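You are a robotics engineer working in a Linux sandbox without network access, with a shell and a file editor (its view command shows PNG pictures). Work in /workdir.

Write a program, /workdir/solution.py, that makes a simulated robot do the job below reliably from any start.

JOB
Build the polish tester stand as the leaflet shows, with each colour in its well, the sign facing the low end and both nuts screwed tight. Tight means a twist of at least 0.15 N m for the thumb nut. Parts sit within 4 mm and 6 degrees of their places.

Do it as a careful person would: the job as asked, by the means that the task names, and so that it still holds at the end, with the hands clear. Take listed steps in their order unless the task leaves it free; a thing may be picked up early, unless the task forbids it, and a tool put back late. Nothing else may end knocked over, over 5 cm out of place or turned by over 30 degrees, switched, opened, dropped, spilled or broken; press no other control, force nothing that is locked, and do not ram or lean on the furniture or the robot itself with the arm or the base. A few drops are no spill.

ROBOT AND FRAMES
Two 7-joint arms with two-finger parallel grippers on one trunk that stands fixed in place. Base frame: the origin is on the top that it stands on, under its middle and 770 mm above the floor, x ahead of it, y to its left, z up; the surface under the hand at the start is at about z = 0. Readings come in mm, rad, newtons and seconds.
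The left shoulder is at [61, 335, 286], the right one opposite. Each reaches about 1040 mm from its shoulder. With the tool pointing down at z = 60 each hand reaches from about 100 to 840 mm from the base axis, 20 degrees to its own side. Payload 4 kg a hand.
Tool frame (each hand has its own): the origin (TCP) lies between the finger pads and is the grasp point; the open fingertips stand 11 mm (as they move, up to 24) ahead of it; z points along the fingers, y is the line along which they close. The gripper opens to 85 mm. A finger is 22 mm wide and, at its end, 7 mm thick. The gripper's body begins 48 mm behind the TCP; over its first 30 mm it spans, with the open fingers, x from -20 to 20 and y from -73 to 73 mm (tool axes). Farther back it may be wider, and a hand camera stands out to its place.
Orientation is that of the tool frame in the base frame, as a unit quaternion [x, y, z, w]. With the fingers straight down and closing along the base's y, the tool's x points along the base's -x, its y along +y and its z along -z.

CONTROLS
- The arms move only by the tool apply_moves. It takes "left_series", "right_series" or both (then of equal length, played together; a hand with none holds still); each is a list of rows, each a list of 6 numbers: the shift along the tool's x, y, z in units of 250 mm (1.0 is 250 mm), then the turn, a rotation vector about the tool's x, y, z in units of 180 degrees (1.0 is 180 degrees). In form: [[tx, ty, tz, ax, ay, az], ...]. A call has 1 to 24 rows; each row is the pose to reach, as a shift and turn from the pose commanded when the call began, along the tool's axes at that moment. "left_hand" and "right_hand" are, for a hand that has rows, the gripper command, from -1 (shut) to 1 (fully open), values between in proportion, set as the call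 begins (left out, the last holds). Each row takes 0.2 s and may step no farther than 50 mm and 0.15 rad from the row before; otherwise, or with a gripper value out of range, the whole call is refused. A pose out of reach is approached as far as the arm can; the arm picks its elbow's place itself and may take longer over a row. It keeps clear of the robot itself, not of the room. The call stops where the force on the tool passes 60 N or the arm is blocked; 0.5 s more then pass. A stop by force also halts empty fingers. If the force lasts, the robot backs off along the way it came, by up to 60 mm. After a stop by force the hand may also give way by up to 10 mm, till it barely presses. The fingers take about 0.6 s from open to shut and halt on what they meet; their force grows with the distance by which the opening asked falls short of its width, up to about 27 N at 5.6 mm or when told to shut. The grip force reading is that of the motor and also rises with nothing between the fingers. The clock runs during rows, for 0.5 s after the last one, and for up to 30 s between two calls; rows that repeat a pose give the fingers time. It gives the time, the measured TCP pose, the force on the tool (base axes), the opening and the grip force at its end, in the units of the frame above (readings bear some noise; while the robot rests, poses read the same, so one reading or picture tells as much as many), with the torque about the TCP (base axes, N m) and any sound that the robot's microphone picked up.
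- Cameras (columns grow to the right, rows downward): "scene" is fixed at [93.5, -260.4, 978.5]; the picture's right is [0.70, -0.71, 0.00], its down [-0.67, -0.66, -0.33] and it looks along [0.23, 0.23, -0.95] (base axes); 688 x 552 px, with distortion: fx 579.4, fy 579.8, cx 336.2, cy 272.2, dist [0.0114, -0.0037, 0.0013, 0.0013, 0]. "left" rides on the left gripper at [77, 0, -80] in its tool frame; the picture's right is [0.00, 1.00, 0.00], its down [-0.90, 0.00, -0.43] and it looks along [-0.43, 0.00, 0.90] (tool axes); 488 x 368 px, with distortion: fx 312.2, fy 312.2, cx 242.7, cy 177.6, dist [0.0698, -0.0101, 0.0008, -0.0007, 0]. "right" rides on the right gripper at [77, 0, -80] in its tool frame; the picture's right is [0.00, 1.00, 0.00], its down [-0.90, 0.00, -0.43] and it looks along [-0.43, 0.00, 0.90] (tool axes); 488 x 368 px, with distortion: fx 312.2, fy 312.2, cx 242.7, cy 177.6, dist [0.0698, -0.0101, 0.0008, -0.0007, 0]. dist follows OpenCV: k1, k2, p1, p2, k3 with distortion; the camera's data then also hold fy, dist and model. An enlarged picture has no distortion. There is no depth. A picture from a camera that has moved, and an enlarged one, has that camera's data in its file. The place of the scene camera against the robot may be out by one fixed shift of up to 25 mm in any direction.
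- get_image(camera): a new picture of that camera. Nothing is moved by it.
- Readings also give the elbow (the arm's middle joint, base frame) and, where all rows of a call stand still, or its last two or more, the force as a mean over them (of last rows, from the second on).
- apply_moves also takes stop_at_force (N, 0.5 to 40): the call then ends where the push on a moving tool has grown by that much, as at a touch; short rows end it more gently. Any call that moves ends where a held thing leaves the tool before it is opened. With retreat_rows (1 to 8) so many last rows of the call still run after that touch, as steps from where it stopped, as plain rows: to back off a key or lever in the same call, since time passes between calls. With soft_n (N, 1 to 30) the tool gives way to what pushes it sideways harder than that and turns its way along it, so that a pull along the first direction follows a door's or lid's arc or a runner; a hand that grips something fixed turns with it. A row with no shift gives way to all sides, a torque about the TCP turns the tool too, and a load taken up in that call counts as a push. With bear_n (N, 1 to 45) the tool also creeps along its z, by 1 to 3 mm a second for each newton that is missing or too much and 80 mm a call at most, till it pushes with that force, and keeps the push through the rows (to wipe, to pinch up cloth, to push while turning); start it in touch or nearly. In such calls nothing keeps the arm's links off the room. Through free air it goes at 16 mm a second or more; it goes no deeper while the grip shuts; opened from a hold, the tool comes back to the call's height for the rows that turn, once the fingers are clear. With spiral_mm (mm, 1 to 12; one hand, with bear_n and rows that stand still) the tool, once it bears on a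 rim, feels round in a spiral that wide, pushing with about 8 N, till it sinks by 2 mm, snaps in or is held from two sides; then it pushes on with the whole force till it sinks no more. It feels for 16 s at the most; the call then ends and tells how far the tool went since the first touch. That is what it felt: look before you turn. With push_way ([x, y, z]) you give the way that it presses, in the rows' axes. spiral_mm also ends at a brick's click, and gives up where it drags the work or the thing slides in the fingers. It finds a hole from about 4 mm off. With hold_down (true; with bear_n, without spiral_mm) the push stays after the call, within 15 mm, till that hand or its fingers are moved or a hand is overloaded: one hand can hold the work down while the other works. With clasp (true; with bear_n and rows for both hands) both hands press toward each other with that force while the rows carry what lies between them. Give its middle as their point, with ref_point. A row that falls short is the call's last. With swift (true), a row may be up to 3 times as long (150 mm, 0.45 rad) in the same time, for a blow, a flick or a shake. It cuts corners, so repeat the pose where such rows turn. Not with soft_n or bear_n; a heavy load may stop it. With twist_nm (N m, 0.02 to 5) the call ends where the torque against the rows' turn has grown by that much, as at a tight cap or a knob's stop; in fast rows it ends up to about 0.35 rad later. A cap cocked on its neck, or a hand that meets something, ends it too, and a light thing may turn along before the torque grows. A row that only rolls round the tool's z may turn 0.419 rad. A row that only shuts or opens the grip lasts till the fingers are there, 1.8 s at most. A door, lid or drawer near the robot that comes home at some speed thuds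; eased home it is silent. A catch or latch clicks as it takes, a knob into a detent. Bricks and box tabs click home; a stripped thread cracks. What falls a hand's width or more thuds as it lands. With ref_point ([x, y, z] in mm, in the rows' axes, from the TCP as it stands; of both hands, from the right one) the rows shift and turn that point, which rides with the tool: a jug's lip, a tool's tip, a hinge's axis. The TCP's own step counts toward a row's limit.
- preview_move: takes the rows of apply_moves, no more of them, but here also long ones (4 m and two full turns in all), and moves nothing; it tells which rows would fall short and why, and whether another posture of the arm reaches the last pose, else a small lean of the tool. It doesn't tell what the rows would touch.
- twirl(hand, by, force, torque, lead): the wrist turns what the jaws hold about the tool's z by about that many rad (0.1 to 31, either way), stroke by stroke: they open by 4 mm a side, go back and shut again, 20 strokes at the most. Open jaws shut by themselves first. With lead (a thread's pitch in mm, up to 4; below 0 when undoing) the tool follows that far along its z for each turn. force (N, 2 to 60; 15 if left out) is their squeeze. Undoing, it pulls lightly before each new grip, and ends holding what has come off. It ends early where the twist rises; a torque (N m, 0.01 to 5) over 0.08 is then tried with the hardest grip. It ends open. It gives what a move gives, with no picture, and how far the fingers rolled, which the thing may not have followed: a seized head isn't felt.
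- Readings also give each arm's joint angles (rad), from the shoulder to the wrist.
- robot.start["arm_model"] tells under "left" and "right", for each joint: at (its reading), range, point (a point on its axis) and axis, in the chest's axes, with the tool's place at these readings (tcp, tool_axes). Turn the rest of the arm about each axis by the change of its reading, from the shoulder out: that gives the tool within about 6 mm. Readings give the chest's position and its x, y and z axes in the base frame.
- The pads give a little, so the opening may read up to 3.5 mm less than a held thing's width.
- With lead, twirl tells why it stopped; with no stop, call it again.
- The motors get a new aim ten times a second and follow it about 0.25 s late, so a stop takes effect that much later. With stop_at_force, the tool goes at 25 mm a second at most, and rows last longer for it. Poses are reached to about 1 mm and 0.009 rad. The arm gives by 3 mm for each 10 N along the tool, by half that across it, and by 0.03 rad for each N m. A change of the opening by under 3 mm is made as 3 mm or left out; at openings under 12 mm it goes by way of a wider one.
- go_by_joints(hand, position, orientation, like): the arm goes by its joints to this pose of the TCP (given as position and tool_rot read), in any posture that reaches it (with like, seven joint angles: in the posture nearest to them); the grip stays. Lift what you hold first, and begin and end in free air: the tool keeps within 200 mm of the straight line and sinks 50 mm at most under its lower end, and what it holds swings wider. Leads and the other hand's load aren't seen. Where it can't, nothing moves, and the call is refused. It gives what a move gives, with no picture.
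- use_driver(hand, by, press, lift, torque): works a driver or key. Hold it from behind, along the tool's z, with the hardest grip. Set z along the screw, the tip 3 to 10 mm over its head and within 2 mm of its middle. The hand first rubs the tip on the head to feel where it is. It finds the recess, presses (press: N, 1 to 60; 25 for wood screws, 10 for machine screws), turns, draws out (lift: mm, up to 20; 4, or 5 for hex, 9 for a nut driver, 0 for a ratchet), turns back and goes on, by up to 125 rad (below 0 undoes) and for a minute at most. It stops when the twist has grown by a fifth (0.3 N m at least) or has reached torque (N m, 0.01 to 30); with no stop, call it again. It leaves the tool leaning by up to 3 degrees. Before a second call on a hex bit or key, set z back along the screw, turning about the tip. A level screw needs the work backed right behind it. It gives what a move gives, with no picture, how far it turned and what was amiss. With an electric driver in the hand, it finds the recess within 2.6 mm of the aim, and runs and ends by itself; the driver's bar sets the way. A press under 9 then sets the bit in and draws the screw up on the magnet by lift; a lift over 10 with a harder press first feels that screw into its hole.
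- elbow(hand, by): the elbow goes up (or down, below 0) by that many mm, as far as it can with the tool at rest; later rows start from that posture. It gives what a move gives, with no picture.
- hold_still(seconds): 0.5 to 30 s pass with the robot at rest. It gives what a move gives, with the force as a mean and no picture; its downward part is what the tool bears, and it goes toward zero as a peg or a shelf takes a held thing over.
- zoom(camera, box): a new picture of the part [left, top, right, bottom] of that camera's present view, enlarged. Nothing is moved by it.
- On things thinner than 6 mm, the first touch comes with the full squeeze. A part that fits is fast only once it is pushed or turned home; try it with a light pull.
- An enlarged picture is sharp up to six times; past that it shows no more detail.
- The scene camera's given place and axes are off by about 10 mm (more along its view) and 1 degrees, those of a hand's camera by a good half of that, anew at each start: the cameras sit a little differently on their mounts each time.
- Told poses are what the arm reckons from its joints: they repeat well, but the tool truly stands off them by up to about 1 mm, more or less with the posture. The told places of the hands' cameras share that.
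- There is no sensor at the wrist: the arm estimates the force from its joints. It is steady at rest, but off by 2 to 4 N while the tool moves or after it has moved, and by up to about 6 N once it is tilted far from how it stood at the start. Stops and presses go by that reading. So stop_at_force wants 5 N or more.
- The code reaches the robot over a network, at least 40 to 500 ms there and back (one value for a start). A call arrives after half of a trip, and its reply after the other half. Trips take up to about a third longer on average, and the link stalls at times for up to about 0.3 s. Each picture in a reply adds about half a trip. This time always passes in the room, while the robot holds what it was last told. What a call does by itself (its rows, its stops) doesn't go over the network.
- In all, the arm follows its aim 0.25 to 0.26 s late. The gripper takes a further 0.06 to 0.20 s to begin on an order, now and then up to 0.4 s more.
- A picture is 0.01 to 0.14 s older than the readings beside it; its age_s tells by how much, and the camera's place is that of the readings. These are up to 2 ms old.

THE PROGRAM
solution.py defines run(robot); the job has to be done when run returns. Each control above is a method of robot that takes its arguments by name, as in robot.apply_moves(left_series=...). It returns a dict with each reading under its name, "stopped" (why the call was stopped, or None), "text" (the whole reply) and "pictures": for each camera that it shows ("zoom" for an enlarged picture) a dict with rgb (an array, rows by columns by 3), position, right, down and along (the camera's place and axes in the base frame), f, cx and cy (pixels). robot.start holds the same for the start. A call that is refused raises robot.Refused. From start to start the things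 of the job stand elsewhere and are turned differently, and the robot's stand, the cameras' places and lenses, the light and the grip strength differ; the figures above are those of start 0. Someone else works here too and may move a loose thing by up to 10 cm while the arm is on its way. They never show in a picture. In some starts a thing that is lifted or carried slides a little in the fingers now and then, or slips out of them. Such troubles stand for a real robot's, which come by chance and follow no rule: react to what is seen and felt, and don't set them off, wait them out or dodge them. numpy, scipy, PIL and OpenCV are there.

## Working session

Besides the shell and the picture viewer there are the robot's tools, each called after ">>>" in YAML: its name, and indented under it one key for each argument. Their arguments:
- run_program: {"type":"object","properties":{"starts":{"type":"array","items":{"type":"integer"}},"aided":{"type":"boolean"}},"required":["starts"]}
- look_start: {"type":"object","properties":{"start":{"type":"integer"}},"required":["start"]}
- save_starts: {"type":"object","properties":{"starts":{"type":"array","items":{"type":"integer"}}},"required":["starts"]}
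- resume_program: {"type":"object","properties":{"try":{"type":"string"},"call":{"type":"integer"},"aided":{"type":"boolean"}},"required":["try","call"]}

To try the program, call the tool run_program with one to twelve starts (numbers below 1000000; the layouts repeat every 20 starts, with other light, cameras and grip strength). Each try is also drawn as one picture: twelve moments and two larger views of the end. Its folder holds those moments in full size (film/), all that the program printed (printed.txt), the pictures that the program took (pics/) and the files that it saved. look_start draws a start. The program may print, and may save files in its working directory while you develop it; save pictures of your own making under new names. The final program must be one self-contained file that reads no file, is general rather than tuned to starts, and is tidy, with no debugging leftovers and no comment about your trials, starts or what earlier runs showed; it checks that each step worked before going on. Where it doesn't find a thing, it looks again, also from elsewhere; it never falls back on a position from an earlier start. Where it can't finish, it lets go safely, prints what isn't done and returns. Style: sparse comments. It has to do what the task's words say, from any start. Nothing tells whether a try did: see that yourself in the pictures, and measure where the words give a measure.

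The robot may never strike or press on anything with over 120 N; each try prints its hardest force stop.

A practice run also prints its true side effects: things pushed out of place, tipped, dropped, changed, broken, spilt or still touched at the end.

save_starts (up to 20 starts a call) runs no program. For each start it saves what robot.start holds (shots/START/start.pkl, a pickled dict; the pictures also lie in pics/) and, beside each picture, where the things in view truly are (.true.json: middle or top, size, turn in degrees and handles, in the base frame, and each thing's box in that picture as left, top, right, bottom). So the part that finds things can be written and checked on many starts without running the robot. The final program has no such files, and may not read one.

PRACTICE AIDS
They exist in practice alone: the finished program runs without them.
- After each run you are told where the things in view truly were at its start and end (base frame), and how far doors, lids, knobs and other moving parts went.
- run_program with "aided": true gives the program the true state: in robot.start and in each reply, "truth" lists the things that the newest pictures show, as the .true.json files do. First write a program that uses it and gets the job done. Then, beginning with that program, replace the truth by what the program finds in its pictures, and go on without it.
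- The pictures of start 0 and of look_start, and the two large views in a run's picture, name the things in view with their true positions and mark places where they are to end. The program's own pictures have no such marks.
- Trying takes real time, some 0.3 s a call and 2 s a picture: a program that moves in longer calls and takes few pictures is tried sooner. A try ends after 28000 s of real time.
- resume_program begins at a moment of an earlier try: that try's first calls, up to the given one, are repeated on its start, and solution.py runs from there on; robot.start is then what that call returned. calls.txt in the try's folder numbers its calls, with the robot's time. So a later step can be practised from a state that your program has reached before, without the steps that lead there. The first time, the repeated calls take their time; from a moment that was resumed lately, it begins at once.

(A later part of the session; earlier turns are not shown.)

```bash
cd /workdir; cat src/f_arm.py src/g_plan.py
```

```text
# ---------------------------------------------------------------- the arms

class Setback(Exception):
    """A step failed in a way that another attempt may mend."""


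class Slip(Setback):
    def __init__(self, part):
        super().__init__("it slipped out of the fingers")
        self.part = part


@lru_cache
def hand_balls(gap, shut):
    """Balls (x, y, z, radius) that cover the hand: its fingers open to gap, reaching as far as they do at width shut."""
    g, tip, own = gap / 2, fingertip(shut), fingertip(gap)
    joint, knuckle = np.array([g + 25.5, own - 51]), np.array([np.interp(gap, [0, 40, 85], [55, 61, 62]), np.interp(gap, [0, 85], [-63, -87])])
    finger = [(x, g + 3.5, tip - 3.5 - d, 3.5) for x in (-7.5, 0, 7.5) for d in (0, 7, 15, 24, 33)]
    finger += [(x, g + 10, own - d, 5) for x in (-4, 4) for d in (14, 22, 30, 37)]
    finger += [(x, g + y, own - d, 6.5) for x in (-8, 8) for y, d in ((9, 44), (17, 45))]
    finger += [(x, *p, 8) for x in (-7, 7) for p in np.linspace(joint, knuckle, 4)]
    finger += [(x, *p, 6) for x in (-14, 14) for p in np.linspace((g + 8, own - 46), (13, -72), 3)]
    body = [(0, y, -68, 20) for y in (-16, 0, 16)] + [(0, y, -92, 25) for y in (-22, 22)] + [(-46, y, z, 19) for y in (-6, 6) for z in (-88, -104)]
    body += [(77, 0, -84, 21), (55, 0, -95, 12), (0, 0, -120, 42), (55, -25, -170, 32), (55, 25, -170, 32)]
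    body += [(0, 0, z, 48) for z in (-160, -200, -240, -280, -315)]
    return np.array(finger + [(x, -y, z, r) for x, y, z, r in finger] + body, float)


def paced(poses, step, swing):
    """Rows along a path, none longer than step (mm) or swing (rad), easing in and out."""
    u = np.r_[0, np.cumsum([max(d / step, w / swing) for d, w in map(apart, poses, poses[1:])])]
    weights = np.r_[0.5, np.ones(int(np.ceil(u[-1] - 1))), 0.5] if u[-1] > 0.5 else np.ones(1)
    at_rows = np.interp(np.cumsum(weights) / weights.sum() * u[-1], u + 1e-9 * np.arange(len(u)), np.arange(len(u)))
    return [between(poses[k], poses[k + 1], s - k) for s in at_rows for k in [min(int(s), len(u) - 2)]]


class Arm:
    def __init__(self, robot, hand):
        self.robot, self.hand, self.side = robot, hand, 1 if hand == "left" else -1
        model = robot.start["arm_model"][hand]
        P = np.array(model["point"], float)
        self.shoulder = np.r_[P[0, :2], P[1, 2]] + robot.start["chest position"]
        self.upper, self.fore, self.tool = (np.linalg.norm(b - a) for a, b in ((P[1], P[3]), (P[3], P[5]), (P[5], model["tcp"])))
        self.signs = np.array([-self.side, 1, self.side, 1, self.side, 1, self.side])
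        self.other = self.held = self.grasp = self.leg = None
        self.watching, self.axis = False, None
        self.note(robot.start)
        picture = robot.start["pictures"][hand]
        self.camera = inv(self.T) @ camera_pose(picture)
        self.lens = picture["f"], np.array([picture["cx"], picture["cy"]]), np.array(picture["rgb"].shape[1::-1])
        self.mount, self.wood = np.eye(4), None

    def note(self, reply):
        read = lambda name: np.array(reply[self.hand + "_" + name], float)
        self.T = pose(read("position"), Rotation.from_quat(read("tool_rot")).as_matrix())
        self.joints, self.gap = read("joint angles") * self.signs, float(read("finger_gap"))
        self.force, self.torque, self.elbow = read("ft_force"), read("torque"), read("elbow")
        self.aim = self.T
        self.carry_along()
        return reply

    def carry_along(self):
        if self.held:
            self.held.T = self.T @ self.grasp

    # ---- kinematics, with the elbow up

    def solve(self, T):
        """Joint angles for a pose or a stack of them, and how far (rad) they are from the nearest limit."""
        w = T[..., :3, 3] - self.tool * T[..., :3, 2] - self.shoulder
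        a1, r = np.arctan2(w[..., 1], w[..., 0]), np.hypot(w[..., 0], w[..., 1])
        a4 = np.arccos(np.clip((r ** 2 + w[..., 2] ** 2 - self.upper ** 2 - self.fore ** 2) / (2 * self.upper * self.fore), -1, 1))
        a2 = np.arctan2(r, w[..., 2]) - np.arctan2(self.fore * np.sin(a4), self.upper + self.fore * np.cos(a4))
        c, s, C, S = np.cos(a1), np.sin(a1), np.cos(a2 + a4), np.sin(a2 + a4)
        forearm = np.stack([c * C, s * C, -S, -s, c, 0 * c, c * S, s * S, C], -1).reshape(*a1.shape, 3, 3)
        R = forearm @ T[..., :3, :3]
        a5, a6, a7 = np.arctan2(R[..., 1, 2], R[..., 0, 2]), np.arccos(np.clip(R[..., 2, 2], -1, 1)), np.arctan2(-R[..., 2, 1], R[..., 2, 0])
        slack = np.min([2.1 - abs(a1), 2.1 - abs(a2), 2.49 - a4, a4 - 0.3, 2.4 - abs(a5),
                        2.0 - a6, a6 - 0.25, 2.92 - abs(a7), r / 500 - 0.28], 0)
        return np.stack([a1, a2, 0 * a1, a4, a5, a6, a7], -1), slack

    def forward(self, a):
        return (at(*self.shoulder) @ rz(a[0]) @ ry(a[1]) @ at(z=self.upper) @ ry(a[3]) @ at(z=self.fore)
                @ rz(a[4]) @ ry(a[5]) @ rz(a[6] + np.pi) @ at(z=self.tool))

    def limb(self, poses):
        """Points along the forearm and the upper arm, from the wrist up, for a stack of poses."""
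        a = self.solve(poses)[0]
        elbow = self.shoulder + self.upper * np.c_[np.cos(a[:, 0]) * np.sin(a[:, 1]), np.sin(a[:, 0]) * np.sin(a[:, 1]), np.cos(a[:, 1])]
        wrist = poses[:, :3, 3] - self.tool * poses[:, :3, 2]
        return np.concatenate([np.linspace(wrist, elbow, 6, axis=1), np.linspace(elbow, self.shoulder + 0 * elbow, 6, axis=1)[:, 1:4]], 1)

    def links(self, T=None):
        """The upper arm, the forearm and the hand as bodies, where they are or at a pose."""
        T, elbow = (self.T, self.elbow) if T is None else (T, self.limb(T[None])[0, 5])
        ends = (self.shoulder, elbow), (elbow, place(T, (0, 0, -self.tool)))
        return [Body(LINK, pose(a, turn(swing_to(UP, unit(b - a))))) for a, b in ends] + [Body(HAND, T)]

    def balls(self, poses):
        """Centres and radii of balls that cover the arm, the hand and its load at some poses."""
        poses, B = np.array(poses), np.array([(0, 0, -25, 65), (15, 0, -100, 90), (20, 0, -175, 75), (0, 0, -245, 55)], float)
        if self.held:
            B = np.r_[B, [[*place(self.grasp, self.held.shape.middle), self.held.shape.radius]]]
        P = np.concatenate([carry(poses, B[:, :3]), self.limb(poses)], 1)
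        return P.reshape(-1, 3), np.tile(np.r_[B[:, 3], np.full(9, 55)], len(poses))

    def spacing(self, poses, others=None):
        """How far the arm, at any of these poses, keeps from the other one, where that is or at any of those."""
        (P, r), (Q, s) = self.balls(poses), self.other.balls([self.other.T] if others is None else others)
        return (np.linalg.norm(P[:, None] - Q, axis=-1) - r[:, None] - s).min()

    def lowest(self, T):
        """The height of the lowest point of the hand and what it holds, at a pose or a stack of them."""
        B = hand_balls(60.0, 0.0)
        if self.held:
            B = np.r_[B, np.pad(carry(self.grasp, self.held.shape.edges[::3, 0]), ((0, 0), (0, 1)))]
        return (T[..., 2, :3] @ B[:, :3].T - B[:, 3]).min(-1) + T[..., 2, 3]

    def sweep(self, A, B):
        """A path between two poses on which every joint turns evenly and the height changes evenly."""
        a, b = self.solve(A)[0], self.solve(B)[0]
        if A is self.T or abs(a[6]) > 2.6:
            a[6] = self.joints[6] + wrap(a[6] - self.joints[6])
        s = np.linspace(0, 1, 4 + int(max(4 * np.abs(b - a).max(), apart(A, B)[0] / 45)))
        path = [self.forward(a + (b - a) * t) for t in s]
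        for T, t in zip(path, s):
            T[2, 3] = max(T[2, 3] - 40, A[2, 3] * (1 - t) + B[2, 3] * t)
        return [A, *path[1:-1], B]

    # ---- moving

    def play(self, rows, gap=None, **options):
        """Runs through poses. Rows count from the robot's last aim, which is kept track of. Returns why it stopped early, if it did."""
        for k in range(0, len(rows), 24):
            steps, last = [inv(self.aim) @ T for T in rows[k:k + 24]], rows[k:k + 24][-1]
            call = {self.hand + "_series": [np.r_[D[:3, 3] / 250, turn_of(D) / np.pi].tolist() for D in steps]}
            if gap is not None and k == 0:
                call[self.hand + "_hand"] = float(np.clip(gap / 42.6 - 1, -1, 1))
            reply = self.note(self.robot.apply_moves(**call, **options))
            if self.held and (self.gap < self.leg.width - 5 or "left the tool" in (reply["stopped"] or "")):
                part, self.held = self.held, None
                part.forget()
                self.grip(max(self.gap, opening(self.leg.width)))
                raise Slip(part)
            distance, angle = apart(self.T, last)
            astray = distance > 7 or angle > 0.06
            if not reply["stopped"] and (not astray or "out of reach" in reply["text"]):
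                self.aim = last
            if reply["stopped"] or astray:
                return reply["stopped"] or "it fell short"
        return None

    def go(self, *legs, gap=None, brisk=False):
        """Moves along paths one after another; a path is a pose or a list of poses."""
        pace, rows = (70, 0.25) if brisk and not self.held else (44, 0.135), [self.aim]
        for leg in legs:
            path = [rows[-1], *(leg if isinstance(leg, list) else [leg])]
            if len(rows) == 1 or np.dot(apart(path[0], path[-1]), (1, 100)) > 0.5:
                rows += paced(path, *pace)
        why = self.play(rows[1:] + rows[-1:], gap, **({"swift": True} if pace[0] > 50 else {}))
        if why:
            reached, aimed = (np.argmin([np.dot(apart(T, row), (1, 200)) for row in rows]) for T in (self.T, self.aim))
            self.play(paced([self.aim, *rows[max(min(reached, aimed) - 2, 0):aimed + 1][::-1]], 44, 0.135))
            raise Setback(f"the {self.hand} arm stopped: {why}")
        self.aim = between(self.aim, self.T, 0.3)

    def feel(self, T, force=7.0, step=5.0):
        """Moves straight to a pose unless something is in the way. Returns whether something was."""
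        n = int(np.clip(np.ceil(max(np.divide(apart(self.aim, T), (step, 0.05)))), 1, 24))
        return bool(self.play([between(self.aim, T, (k + 1) / n) for k in range(n)], stop_at_force=force))

    def grip(self, gap):
        self.play([self.aim], gap)

    def wiggle(self, sweeps):
        """Bears lightly on what the load has met and slides it to and fro by each of the sweeps, till it sinks. Tells if it did."""
        height, down = self.T[2, 3], at(z=-2.5) @ self.aim
        for sweep in sweeps:
            self.play([at(*sweep * k / 3) @ down for k in (0, 1, 2, 3, 3, 2, 1, 0, -1, -2, -3, -3, -2, -1, 0, 1, 0)])
            if self.T[2, 3] < height - 1.4:
                return True
        return False

    def roll(self, T, gap):
        """Opens the fingers, then rolls the tool about its axis to a pose."""
        angle = turn_of(inv(self.aim) @ T)[2]
        rows = [self.aim @ rz(a) for a in np.r_[0, 0, np.linspace(0, angle, 2 + int(abs(angle) / 0.41))]]
        if self.play(rows + paced([rows[-1], T], 10, 0.1), gap):
            raise Setback("the fingers met something")

    def tighten(self, torque):
        """Gives what is between the fingers a short turn. Tells if it resisted with this torque."""
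        return "torque asked" in (self.note(self.robot.twirl(hand=self.hand, by=0.8, force=25, torque=torque))["stopped"] or "")

    @property
    def sag(self):
        """How much lower the elbow is than it could be."""
        return self.shoulder[2] + self.upper * np.cos(self.solve(self.T)[0][1]) - self.elbow[2]

    @property
    def is_cramped(self):
        return self.sag > 45 or abs(self.joints[2]) > 1.0

    def straighten(self):
        """Brings the arm back to its plain posture with the elbow up. The tool ends where it is."""
        if self.sag > 45:
            self.note(self.robot.elbow(hand=self.hand, by=round(self.sag)))
        if abs(self.joints[2]) > 0.6:
            with suppress(self.robot.Refused):
                self.note(self.robot.go_by_joints(hand=self.hand, position=self.T[:3, 3].tolist(), like=(self.solve(self.T)[0] * self.signs).tolist(),
                                                  orientation=Rotation.from_matrix(self.T[:3, :3]).as_quat().tolist()))

    # ---- looking

    def look(self, points=None, margin=12.0):
        """A picture of everything in view, or an enlarged one of some points with a margin (mm) round them."""
        f, centre, size = self.lens
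        lo, hi = np.zeros(2), size.astype(float)
        if points is not None:
            Q = carry(inv(self.T @ self.camera @ self.mount), points)
            uv, pad = f * Q[:, :2] / np.maximum(Q[:, 2:], 20) + centre, f * margin / np.maximum(Q[:, 2:], 20)
            a, b = np.clip((uv - pad).min(0), 0, size), np.clip((uv + pad).max(0), 0, size)
            half = size / 2 * np.clip(((b - a) / size).max(), 0.2, 1)
            middle = np.clip((a + b) / 2, half, size - half)
            lo, hi = middle - half, middle + half
        picture = self.robot.zoom(camera=self.hand, box=[int(round(v)) for v in (*lo, *hi)])["pictures"]["zoom"]
        self.T = camera_pose(picture) @ inv(self.camera)
        self.carry_along()
        fingers = [Body(finger_shape(round(arm.gap)), arm.T) for arm in (self, self.other)]
        view = View(picture, self.mount, fingers + self.links()[:1] + self.other.links())
        view.arm, view.wood = self, wood_tone(view, tone(WOOD) if self.wood is None else self.wood, self.wood is not None)
        if self.wood is None:
            self.wood = view.wood
        return view


# ---------------------------------------------------------------- choosing grips

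BACK = 40.0          # the hand comes and goes along its fingers from this far
PLAY = 14.0          # the fingers open this much wider than what they take

# Where a part may be taken: a point between the pads, the closing axis, the width there,
# how far the fingertips may reach past the point (best first) and a price.
X, Y = np.eye(3)[:2]
HOLDS = {SIDE: [((0, POST_Y, 134), X, 10, [30, 23, 17], 0), ((0, 0, 54), X, 10, [8], 0.8), ((0, POST_Y, 100), Y, 24, [3, -3], 1.5)],
         BRACE: [((x, 0, 22), Y, 8, [13], abs(x) / 80) for x in (0, -16, 16)],
         TRAY: [((x, 0, 7.5), Y, 44, [5, 2], abs(x) / 60) for x in (0, -22, 22)],
         SIGN: [((0, 0, 38), Y, 8, [14], 0), ((0, 0, 28), X, 80.4, [6, 3, -3], 1.5)],
         BOTTLE: [((0, 0, 58), Y, 18, [12, 5], 0), ((0, 0, 19), Y, 31, [10, 4], 0.7)],
         NUT: [((0, 0, 11), Y, 25.5, [4, 1, -2], 0)]}


def opening(width):
    return min(width + PLAY, 85.0)


@lru_cache
def grips_of(shape):
    """Tool poses in the part's frame, their widths and their prices."""
    grips = []
    for point, axis, width, depths, price in HOLDS[shape]:
        shut, wide = hand_balls(width + 1.6, width), hand_balls(opening(width), width)
        for rank, depth in enumerate(depths):
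            for y in (axis, -axis):
                for a in rad(np.arange(-180, 180, 15)):
                    z = turn(y * a) @ -UP
                    G = pose(point + z * (depth - fingertip(width)), np.c_[np.cross(y, z), y, z])
                    if all((shape.distance(carry(G @ at(z=-back), B[:, :3])) - B[:, 3]).min() > 0.3
                           for B, back in ((shut, 0), (wide, 0), (wide, 15))):
                        camera_behind = shape is SIDE and G[1, 0] > 0.5
                        grips.append((G, width, price + 0.25 * rank + 0.3 * abs(a) + 0.6 * camera_behind))
    return tuple(np.array(column) for column in zip(*grips))


def clearance(P, radii, bodies):
    """How far balls at points P (..., 3) keep from the table and from the bodies."""
    radii = np.broadcast_to(radii, P.shape[:-1]).ravel()
    P = P.reshape(-1, 3)
    least = min((P[:, 2] - radii).min(), 60.0)
    for body in bodies:
        near = np.linalg.norm(P - body.middle, axis=1) - radii < body.shape.radius + least
        if near.any():
            least = min(least, (body.shape.distance(carry(inv(body.T), P[near])) - radii[near]).min())
    return least


def room_for(arm, poses, gap, width, bodies):
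    """How far the hand and the forearm keep from everything at these poses. The bulky parts must keep 3 mm more."""
    poses, B = np.array(poses), hand_balls(gap, width)
    P = np.concatenate([carry(poses, B[:, :3]), arm.limb(poses)[:, :6]], 1)
    return clearance(P, np.r_[B[:, 3] + 3 * (B[:, 3] > 10), np.full(6, 55)], bodies)


def stations(T):
    """The poses that a hand passes as it takes a thing or leaves it."""
    return np.array([T, T @ at(z=-BACK), at(z=45) @ T, T @ at(z=-BACK / 2), at(z=20) @ T, at(z=90) @ T, at(z=50) @ T @ at(z=-BACK)])


def twins(shape, T):
    """Poses that look the same as T, as far as they offer other grips."""
    if shape not in ROUND:
        return [T] if shape in (SIDE, SIGN) else [T, T @ rz(np.pi)]
    if abs(T[2, 2]) > 0.95:
        return [T @ rz(a) for a in rad(np.arange(0, 180, 15))]
    return [T @ rz(np.arctan2(T[2, 1], T[2, 0]))]


class Leg:
    """One pick and place: the part is taken at start and left at end, which is its seat or a spot on the table."""

    def __init__(self, arm, G, width, start, end, final, price):
        self.arm, self.G, self.width, self.start, self.end, self.final, self.price = arm, G, width, start, end, final, price


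def plan(arms, shape, source, goals, spots, bodies, whim, allowed=None):
    """The first leg of the cheapest way from source to one of the goals, which may lead over one or two of the spots. None if there is no way."""
    G, widths, prices = grips_of(shape)
    groups = [twins(shape, source), [twin for T in goals for twin in twins(shape, T)]] + [twins(shape, T) for T in spots]
    owner = np.concatenate([[k] * len(group) for k, group in enumerate(groups)]).astype(int)
    placings = np.array([T for group in groups for T in group])
    tools = placings[None] @ G[:, None]
    B = hand_balls(40.0, 20.0)
    B = B[B[:, 3] > 10]
    lowest = (tools[..., 2, :3] @ B[:, :3].T - B[:, 3]).min(-1) + tools[..., 2, 3]
    tilt = np.arccos(np.clip(-tools[..., 2, 2], -1, 1))
    cost = []
    for arm in arms:
        slack = np.min([arm.solve(T)[1] for T in (tools, tools @ at(z=-BACK), at(z=45) @ tools)], 0)
        ease = tilt ** 2 + 0.6 * tilt + 0.06 / (np.abs(slack) + 0.04) + 0.8 * (arm.solve(at(z=170) @ tools)[1] < 0)
        cost.append(np.where((slack > 0) & (lowest > 3) & (tilt < 1.6), ease, np.inf))
    cost = np.array(cost)
    if allowed is not None:
        cost[:, :, owner == 1] += np.where(allowed(G), 0, np.inf)[:, None]
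    price = prices + np.array([[0.15 * arm.watching] for arm in arms]) + whim(2, 1) + whim(2, len(G))
    checked = np.zeros(cost.shape, bool)
    for _ in range(900):
        total, stops = cheapest(cost, owner, price, len(groups))
        if not np.isfinite(total):
            return None
        fresh = [s for s in stops if not checked[s]]
        if not fresh:
            (h, g, start), (_, _, end) = stops[:2]
            return Leg(arms[h], G[g], widths[g], placings[start], placings[end], owner[end] == 1, total)
        for h, g, k in fresh:
            room = room_for(arms[h], stations(tools[g, k]), opening(widths[g]), widths[g], bodies)
            cost[h, g, k] += 1.2 / room if room > 0.8 else np.inf
            checked[h, g, k] = True
    return None


def cheapest(cost, owner, price, count):
    """The cheapest chain of grips from group 0 to group 1 of the placings, as (price, [(hand, grip, placing), ...])."""
    flat, price = cost.reshape(-1, cost.shape[2]), price.ravel()
    reach, trail, best = np.r_[0, np.full(count - 1, np.inf)], [[] for _ in range(count)], (np.inf, [])
    for _ in range(3 if count > 2 else 1):
        taking = flat + reach[owner]
        taken = taking.argmin(1)
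        leaving = (taking.min(1) + price)[:, None] + flat
        grip, value = leaving.argmin(0), leaving.min(0)
        reach, before, trail = np.full(count, np.inf), trail, [[] for _ in range(count)]
        for k in np.argsort(-value):
            if np.isfinite(value[k]) and owner[k] > 0:
                hand, g = divmod(grip[k], cost.shape[1])
                reach[owner[k]] = value[k]
                trail[owner[k]] = before[owner[taken[grip[k]]]] + [(hand, g, taken[grip[k]]), (hand, g, k)]
        best = min(best, (reach[1], trail[1]), key=lambda way: way[0])
        reach[1] = np.inf
        reach += 2.0
    return best
```

```bash
cd /workdir; sed -n 1,290p src/h_job.py
```

```text
# ---------------------------------------------------------------- getting about

GLANCES = np.array([rz(roll) @ DOWN @ ry(pitch) @ rx(lean) for roll in rad(np.arange(0, 360, 15))
                    for pitch in rad(np.arange(-3, 4) * 12.7) for lean in rad(np.arange(-3, 4) * 12.7)])
SIDESTEPS = np.concatenate([np.zeros((1, 3))] + [r * ring(12) for r in range(8, 100, 8)])
DETOURS = sorted({(*np.rint(r * d[:2]), z) for d in ring(8) for r in (0, 40, 90, 150, 230) for z in (0, 70, 160)}, key=np.linalg.norm)
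POSTS = np.array([far * unit(d + rise * UP) for d in ring(24)[1:11] for far, rise in ((430, 0.62), (530, 0.62), (640, 0.62), (680, 1.0))])


class Unfinished(Exception):
    """The job can't go on."""


class Mover:
    def __init__(self, robot):
        self.robot, self.scene, self.setbacks = robot, Scene(), 0
        self.arms = [Arm(robot, hand) for hand in HANDS]
        self.arms[0].other, self.arms[1].other = self.arms[::-1]

    def whim(self, *size):
        """Random costs that grow with the setbacks in a row, so that a way that fails isn't chosen again and again."""
        return np.random.default_rng(self.setbacks).random(size) * 0.4 * np.clip(self.setbacks - 1, 0, 4)

    def nearer(self, p):
        """The arm on whose side a point lies."""
        return self.arms[int(p[1] + 300 * np.diff(self.whim(2))[0] < 0)]

    def ceiling(self, arm):
        """The height above which a hand may travel."""
        return 32 + max([FLOOR_Z + STUD_Z] + [b.heights[1] for b in self.scene.known(self.scene.leaflet, arm.held)])

    def leeway(self, arm, poses):
        """How much more than it must a hand, with its load, keeps from the fixtures at these poses."""
        fixtures = self.scene.fixtures()
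        load = clearance(carry(np.array(poses) @ arm.grasp, arm.held.shape.skin), 12, fixtures) if arm.held else 60
        return min(room_for(arm, poses, 85.0, 0.0, fixtures), load) - 18

    def eased(self, arm, T, shifts):
        """Pose T with the first of these shifts that brings it within reach and into open air."""
        poses = np.repeat(T[None], len(shifts), 0)
        poses[:, :3, 3] += shifts
        slack = arm.solve(poses)[1]
        return next((P for P in poses[slack > min(0.02, slack.max() - 0.01)] if self.leeway(arm, [P]) > 0), T)

    def column(self, arm, T):
        """The way up from pose T to above everything, as straight as the arm's reach allows."""
        rise = self.ceiling(arm) - arm.lowest(T)
        path, steps = [T], int(np.ceil(max(rise - 8, 0) / 45))
        for _ in range(steps):
            path.append(self.eased(arm, at(z=rise / steps) @ path[-1], SIDESTEPS))
        return path

    def aloft(self, arm, T):
        return self.column(arm, T)[-1]

    def route(self, arm, start, goal):
        """The paths up, across above everything, and down. The way across bends round fixtures and, if it can, the other arm."""
        up, down = self.column(arm, start), self.column(arm, goal)[::-1]
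        direct = np.array(arm.sweep(up[-1], down[0]))
        direct[1:-1, 2, 3] += np.maximum(0, self.ceiling(arm) - arm.lowest(direct[1:-1]))
        bulge = np.minimum(1, 2 * np.sin(np.linspace(0, np.pi, len(direct))))
        margins = lambda P: np.array([self.leeway(arm, P), 400 * arm.solve(P)[1].min() - 8, arm.spacing(P) - 25])
        needed, least = np.minimum(0, margins(direct[[0, -1]]) - 3), np.inf
        for shift in DETOURS:
            path = direct.copy()
            path[:, :3, 3] += np.outer(bulge, shift)
            cost = np.maximum(0, needed - margins(path)) @ (10, 10, 1) + np.linalg.norm(shift) / 20
            if cost < least:
                least, across = cost, list(path[1:])
            if least <= np.linalg.norm(shift) / 20:
                break
        return up, across, down

    def follow(self, arm, route, gap):
        up, across, down = route
        if arm.is_cramped:
            if len(up) > 1:
                arm.go(up)
            arm.straighten()
            up = up[-1:]
        arm.watching = False
        arm.go(up, across, down, gap=gap, brisk=len(up) == len(down) == 1)

    def travel(self, arm, goal, gap=None):
        """Takes a hand to a pose. The other arm gets out of the way first."""
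        route = self.route(arm, arm.T, goal)
        if arm.spacing(sum(route, []), self.column(arm.other, arm.other.T)) < 15:
            self.park(arm.other, sum(route, []))
            route = self.route(arm, arm.T, goal)
        self.follow(arm, route, gap)

    def vantage(self, arm, target, distance, along=None, twist=None, aim=-0.2, tries=None):
        """A pose from which the camera has the target in view, looking along a direction if one is given, or None."""
        eye = arm.camera @ arm.mount
        poses, rays = GLANCES.copy(), GLANCES[:, :3, :3] @ eye[:3, :3] @ unit([0, aim, 1])
        poses[:, :3, 3] = target - distance * rays - poses[:, :3, :3] @ eye[:3, 3]
        farther = np.maximum(0, self.ceiling(arm) - arm.lowest(poses)) / np.maximum(-rays[:, 2], 0.1)
        poses[:, :3, 3] -= farther[:, None] * rays
        joints, slack = arm.solve(poses)
        cost = farther / 400 + 0.3 * np.abs(joints[:, 6] - (arm.joints[6] if twist is None else twist)) + 0.03 / (np.abs(slack) + 0.01)
        cost += np.maximum(0, 330 - np.linalg.norm((poses[:, :3, 3] - arm.other.shoulder)[:, :2], axis=1)) / 120 + self.whim(len(poses))
        cost += 1.5 * np.arccos(np.clip(-poses[:, 2, 2], -1, 1)) if along is None else 4 * np.linalg.norm(rays - unit(along), axis=1)
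        ranked = poses[[k for k in np.argsort(cost) if slack[k] > 0.04]]
        return next((T for T in ranked[:tries] if self.leeway(arm, [T]) > 0), None)

    def behold(self, arm, target, distance, points=None, **wishes):
        """Goes to where a target can be seen from and takes a picture."""
        T = self.vantage(arm, np.asarray(target, float), distance, **wishes)
        if T is None:
            raise Setback("there is nowhere to look at it from")
        self.travel(arm, T)
        return arm.look(points, 30.0)

    def merit_as_watcher(self, arm, T, path, axis):
        """How well an arm at pose T keeps clear of the other one's path, sees the end of it, and looks along a level axis."""
        eye, spot = place(T @ arm.camera, (0, 0, 0)), place(path[-1], (0, 0, 30)) + 30 * ring(6)
        hidden = [b.shape.hides(carry(inv(b.T), spot), place(inv(b.T), eye), 10) for b in arm.links(T)[:1] + arm.other.links(path[-1])]
        facing = 0.75 if axis is None else min(0.75, abs(unit((self.scene.centre - eye)[:2]) @ axis[:2]))
        return min(arm.spacing([T], path), 50) / 30 + facing - np.any(hidden, 0).mean()

    def park(self, arm, path, axis=None, insist=True):
        """Takes an arm to a post at its own side, with its camera on the stand. The other arm goes first if it bars the way."""
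        posts = []
        for offset, whim in zip(POSTS * (1, arm.side, 1), self.whim(len(POSTS))):
            T = self.vantage(arm, self.scene.centre, np.linalg.norm(offset), -offset, twist=0, aim=0.35, tries=20)
            if T is not None:
                effort = np.linalg.norm(offset) + 0.3 * abs(offset[0]) + 0.2 * apart(arm.T, T)[0] + max(0, 200 - T[0, 3])
                posts.append((self.merit_as_watcher(arm, T, [arm.other.T, *path], axis) - effort / 2000 - whim / 2, T))
        if not posts:
            raise Setback(f"there is nowhere for the {arm.hand} arm to wait")
        post = max(posts, key=lambda post: post[0])[1]
        route = self.route(arm, arm.T, post)
        if insist and arm.spacing(route[1]) < min(0, arm.spacing(route[0])):
            self.park(arm.other, sum(route, []), insist=False)
            route = self.route(arm, arm.T, post)
        self.follow(arm, route, None if arm.held or len(route[0]) > 1 else 85)
        arm.watching, arm.axis = not arm.held, axis

    def post_watcher(self, arm, path, axis):
        """Has the other arm watch the stand, along a level axis if one is given, while this one follows a path to its work."""
        other = arm.other
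        tried = axis is None or (other.axis is not None and abs(other.axis @ axis) > 0.95)
        if not other.watching or self.merit_as_watcher(other, other.T, path, None if tried else axis) < 2.1:
            self.park(other, path, axis)

    def withdraw(self):
        """Backs the hands off from whatever they are close to."""
        for arm in self.arms:
            if arm.lowest(arm.T) < self.ceiling(arm) - 20:
                with suppress(Setback):
                    arm.go(at(z=25) @ arm.T if arm.held else arm.T @ at(z=-25))


# ---------------------------------------------------------------- looking for things

class Looker(Mover):
    def survey(self):
        scene = self.scene
        wide = [self.behold(arm, (310, 265 * arm.side - 35, 0), 540, along=-UP, twist=0, aim=0) for arm in self.arms[::-1]]
        for _ in range(3):
            scene.base.T = search(wide, [Body(BASE, UPRIGHT, "brown")], headings_for(BASE, UPRIGHT), (100, -300), (520, 300), count=1)[0][1]
            x, y, _ = scene.base.middle
            close = []
            for arm in self.arms:
                wide.append(self.behold(arm, (330, y + 260 * arm.side - 30, 0), 540, along=-UP, twist=arm.side * QUARTER, aim=0))
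                for twist in arm.side * np.array([QUARTER, 0, -QUARTER]):
                    close.append(self.behold(arm, (x, y, FLOOR_Z), 335, scene.base.points, along=-UP, twist=twist, aim=-0.05))
            wide.append(self.behold(arm, (x + 170, y - 40, 0), 520, along=(0.25, 0.1, -1), twist=0, aim=0))
            if self.calibrate(wide, close):
                break
        else:
            raise Unfinished("the base or its gold strip wasn't found")
        scene.find_all(wide)
        for y in (-330, 330, 0):
            if any(b.T is None for b in [scene.leaflet, *scene.boards, *scene.parts]):
                arm = self.nearer(np.array([400, y, 0]))
                wide.append(self.behold(arm, (340, y, 0), 560, along=-UP, twist=-arm.side * QUARTER, aim=0))
                scene.find_all(wide)

    def calibrate(self, wide, close):
        """Finds how the cameras sit on the hands, and which way the base faces. Tells if that worked."""
        base, pairs = self.scene.base, []
        for view in close:
            seen = sight_base(view, base.T)
            pairs += [(view, base, *pair[2:]) for pair in pair_edges([view], [seen], [], 0.5)] if seen else []
        if any(sum(pair[0].arm is arm for pair in pairs) < 2 for arm in self.arms):
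            return False
        groups = [[v for v in wide + close if v.arm is arm] for arm in self.arms]
        mounts = [Freedom(views, [v.told for v in views], (4, 4, 10), 0.4) for views in groups]
        freedoms = [*mounts, Freedom([base], base.T, (20, 20, 0.3), (0.05, 0.05, 5)), *(Freedom([v], v.told, 0.4, 0.08) for v in wide + close)]
        for trust in (100, 10, 1):
            adjust(pairs, freedoms, trust=trust)
        fit(wide + close, [base], freedoms, reaches=(3, 2, 1, 0.6))
        for arm, mount in zip(self.arms, mounts):
            arm.mount = pose(mount.moved[:3], turn(mount.moved[3:])) @ arm.mount
        for view in wide + close:
            view.T = view.told @ view.arm.mount
        front, back = (np.mean([gold_strip(v, base.T @ rz(a)) for v in close]) for a in (0, np.pi))
        base.T = base.T @ rz(np.pi * (back > front))
        return agreement(close, base, within=1.0)[0] > 0.45 and abs(front - back) > 0.04

    def circle(self, target, distance):
        """Pictures of a place from above and from three sides."""
        arm = self.nearer(target)
        rays = [-UP] + [0.7 * d - UP for d in ring(3) * (-1, arm.side, 1)]
        return [self.behold(arm, target, distance, along=ray, aim=-0.1) for ray in rays]

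    def seek(self, part, fallen=False):
        """Looks for a part round where it was last, lying in any way, then all over the table."""
        scene, (x, y, _) = self.scene, self.scene.base.middle
        if part.last is not None:
            target = np.r_[np.clip(part.last[:2], (130, -540), (560, 540)), 30]
            if not fallen and self.setbacks < 2:
                scene.locate(part, [self.behold(self.nearer(target), target, 420, aim=-0.1)], target[:2] - 150, target[:2] + 150)
            if part.T is None:
                scene.rediscover(part, self.circle(target, 400), target)
        for target in (x, y, 0), (310, y - 290, 0), (310, y + 270, 0), (200, 0, 0), (500, y - 250, 0), (500, y + 250, 0):
            if part.T is None:
                arm = self.nearer(np.array(target))
                scene.locate(part, [self.behold(arm, target, 500, along=(0, s / 5, -1), twist=s * QUARTER, aim=-0.1) for s in (arm.side, -arm.side)])
                if part.T is not None:
                    target = part.middle
                    scene.rediscover(part, self.circle(target, 360), target)
        if part.T is None:
            raise Setback("it wasn't found")

    def find_stand(self, arm):
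        for twist in (None, -arm.side * QUARTER, arm.side * QUARTER):
            if self.scene.follow_stand(self.behold(arm, self.scene.base.middle, 480, twist=twist)):
                return
        raise Setback("the stand isn't where it was")

    def read_sign(self, sign):
        """Looks at the sign's faces till it has seen the lettering, and turns its frame to suit."""
        faces = [sign.T, sign.T @ rz(np.pi)]
        for k in 2 * sorted((0, 1), key=lambda k: faces[k][0, 1] + 3 * faces[k][2, 1]):
            arm = self.nearer(sign.middle)
            view = self.behold(arm, sign.middle, 330, sign.points, along=0.6 * faces[k][:3, 1] - UP, aim=-0.05)
            trial = Body(SIGN, faces[k])
            if self.scene.settle(trial, [view], self.scene.known(sign, self.scene.leaflet)) < 0.3:
                sign.forget()
                raise Setback("it isn't where it was")
            if place(inv(trial.T), view.T[:3, 3])[1] < -40 and lettering(view, trial.T) > 35:
                sign.T = trial.T
                return
        raise Setback("its lettering wasn't seen")

    def both_views(self, arm, points):
        """Close pictures of some points at the stand from the working hand and the watching one. The stand is fitted to them."""
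        own = arm.look(points, 25.0)
        shown = self.scene.fit_stand([own], 4.0)
        if shown is not None and shown < 0.3:
            raise Setback("the stand doesn't look as expected")
        far = arm.other.look(points, 35.0)
        arm.other.watching = self.scene.line_up(far)
        return [own, far] if arm.other.watching else [own]

    def inspect(self):
        """Looks the stand over from all sides. Parts that don't sit as they should no longer count as fitted."""
        scene = self.scene
        views = self.circle(scene.base.middle + 60 * UP, 440)
        if not scene.follow_stand(views[0]):
            self.find_stand(views[0].arm)
        views = [view for view in views if scene.line_up(view)] or views
        for part in scene.stand[1:]:
            if not scene.verify(part, views):
                print(f"{part.name}: it doesn't sit in its place")


# ---------------------------------------------------------------- the job

# How far above its seat a part meets what takes it.
ENTRY = {SIDE: 14.0, BRACE: 36.0, TRAY: 14.0, BOTTLE: 12.0, SIGN: 19.0, NUT: 11.0}
# How a side enters its slot, one end first: shift across and along, height of that end over the rim, slant in degrees.
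LEAD_IN = [(0, 2.5, 3, 2), (0, 2.5, -0.5, 2), (0, 2.5, -2.5, 2)] + [(x, 2.5, -2.5, 2) for x in (2, 4, 2, 0, -2, -4, -2, 0, 1.5, 0)]
LEAD_IN += [(0, 0, -2.5, 2), (0, -1.5, -2.5, 2), (0, -1.5, -4.5, 2), (0, -1.5, -7, 2), (0, -1, -7, 1), (0, 0, -7, 0)]
STROKE, TIGHT = rad(110), 0.3


def shortfall(part, seat):
    """How far the higher end of a part is above its seat."""
    return (part.points - carry(seat, part.shape.edges[:, 0]))[:, 2].max()


def watch_axis(part, tool):
    """The direction from which a long part's slide between the fingers shows."""
    return None if part.shape in ROUND else unit(tool[:3, 1] * (1, 1, 0))
```

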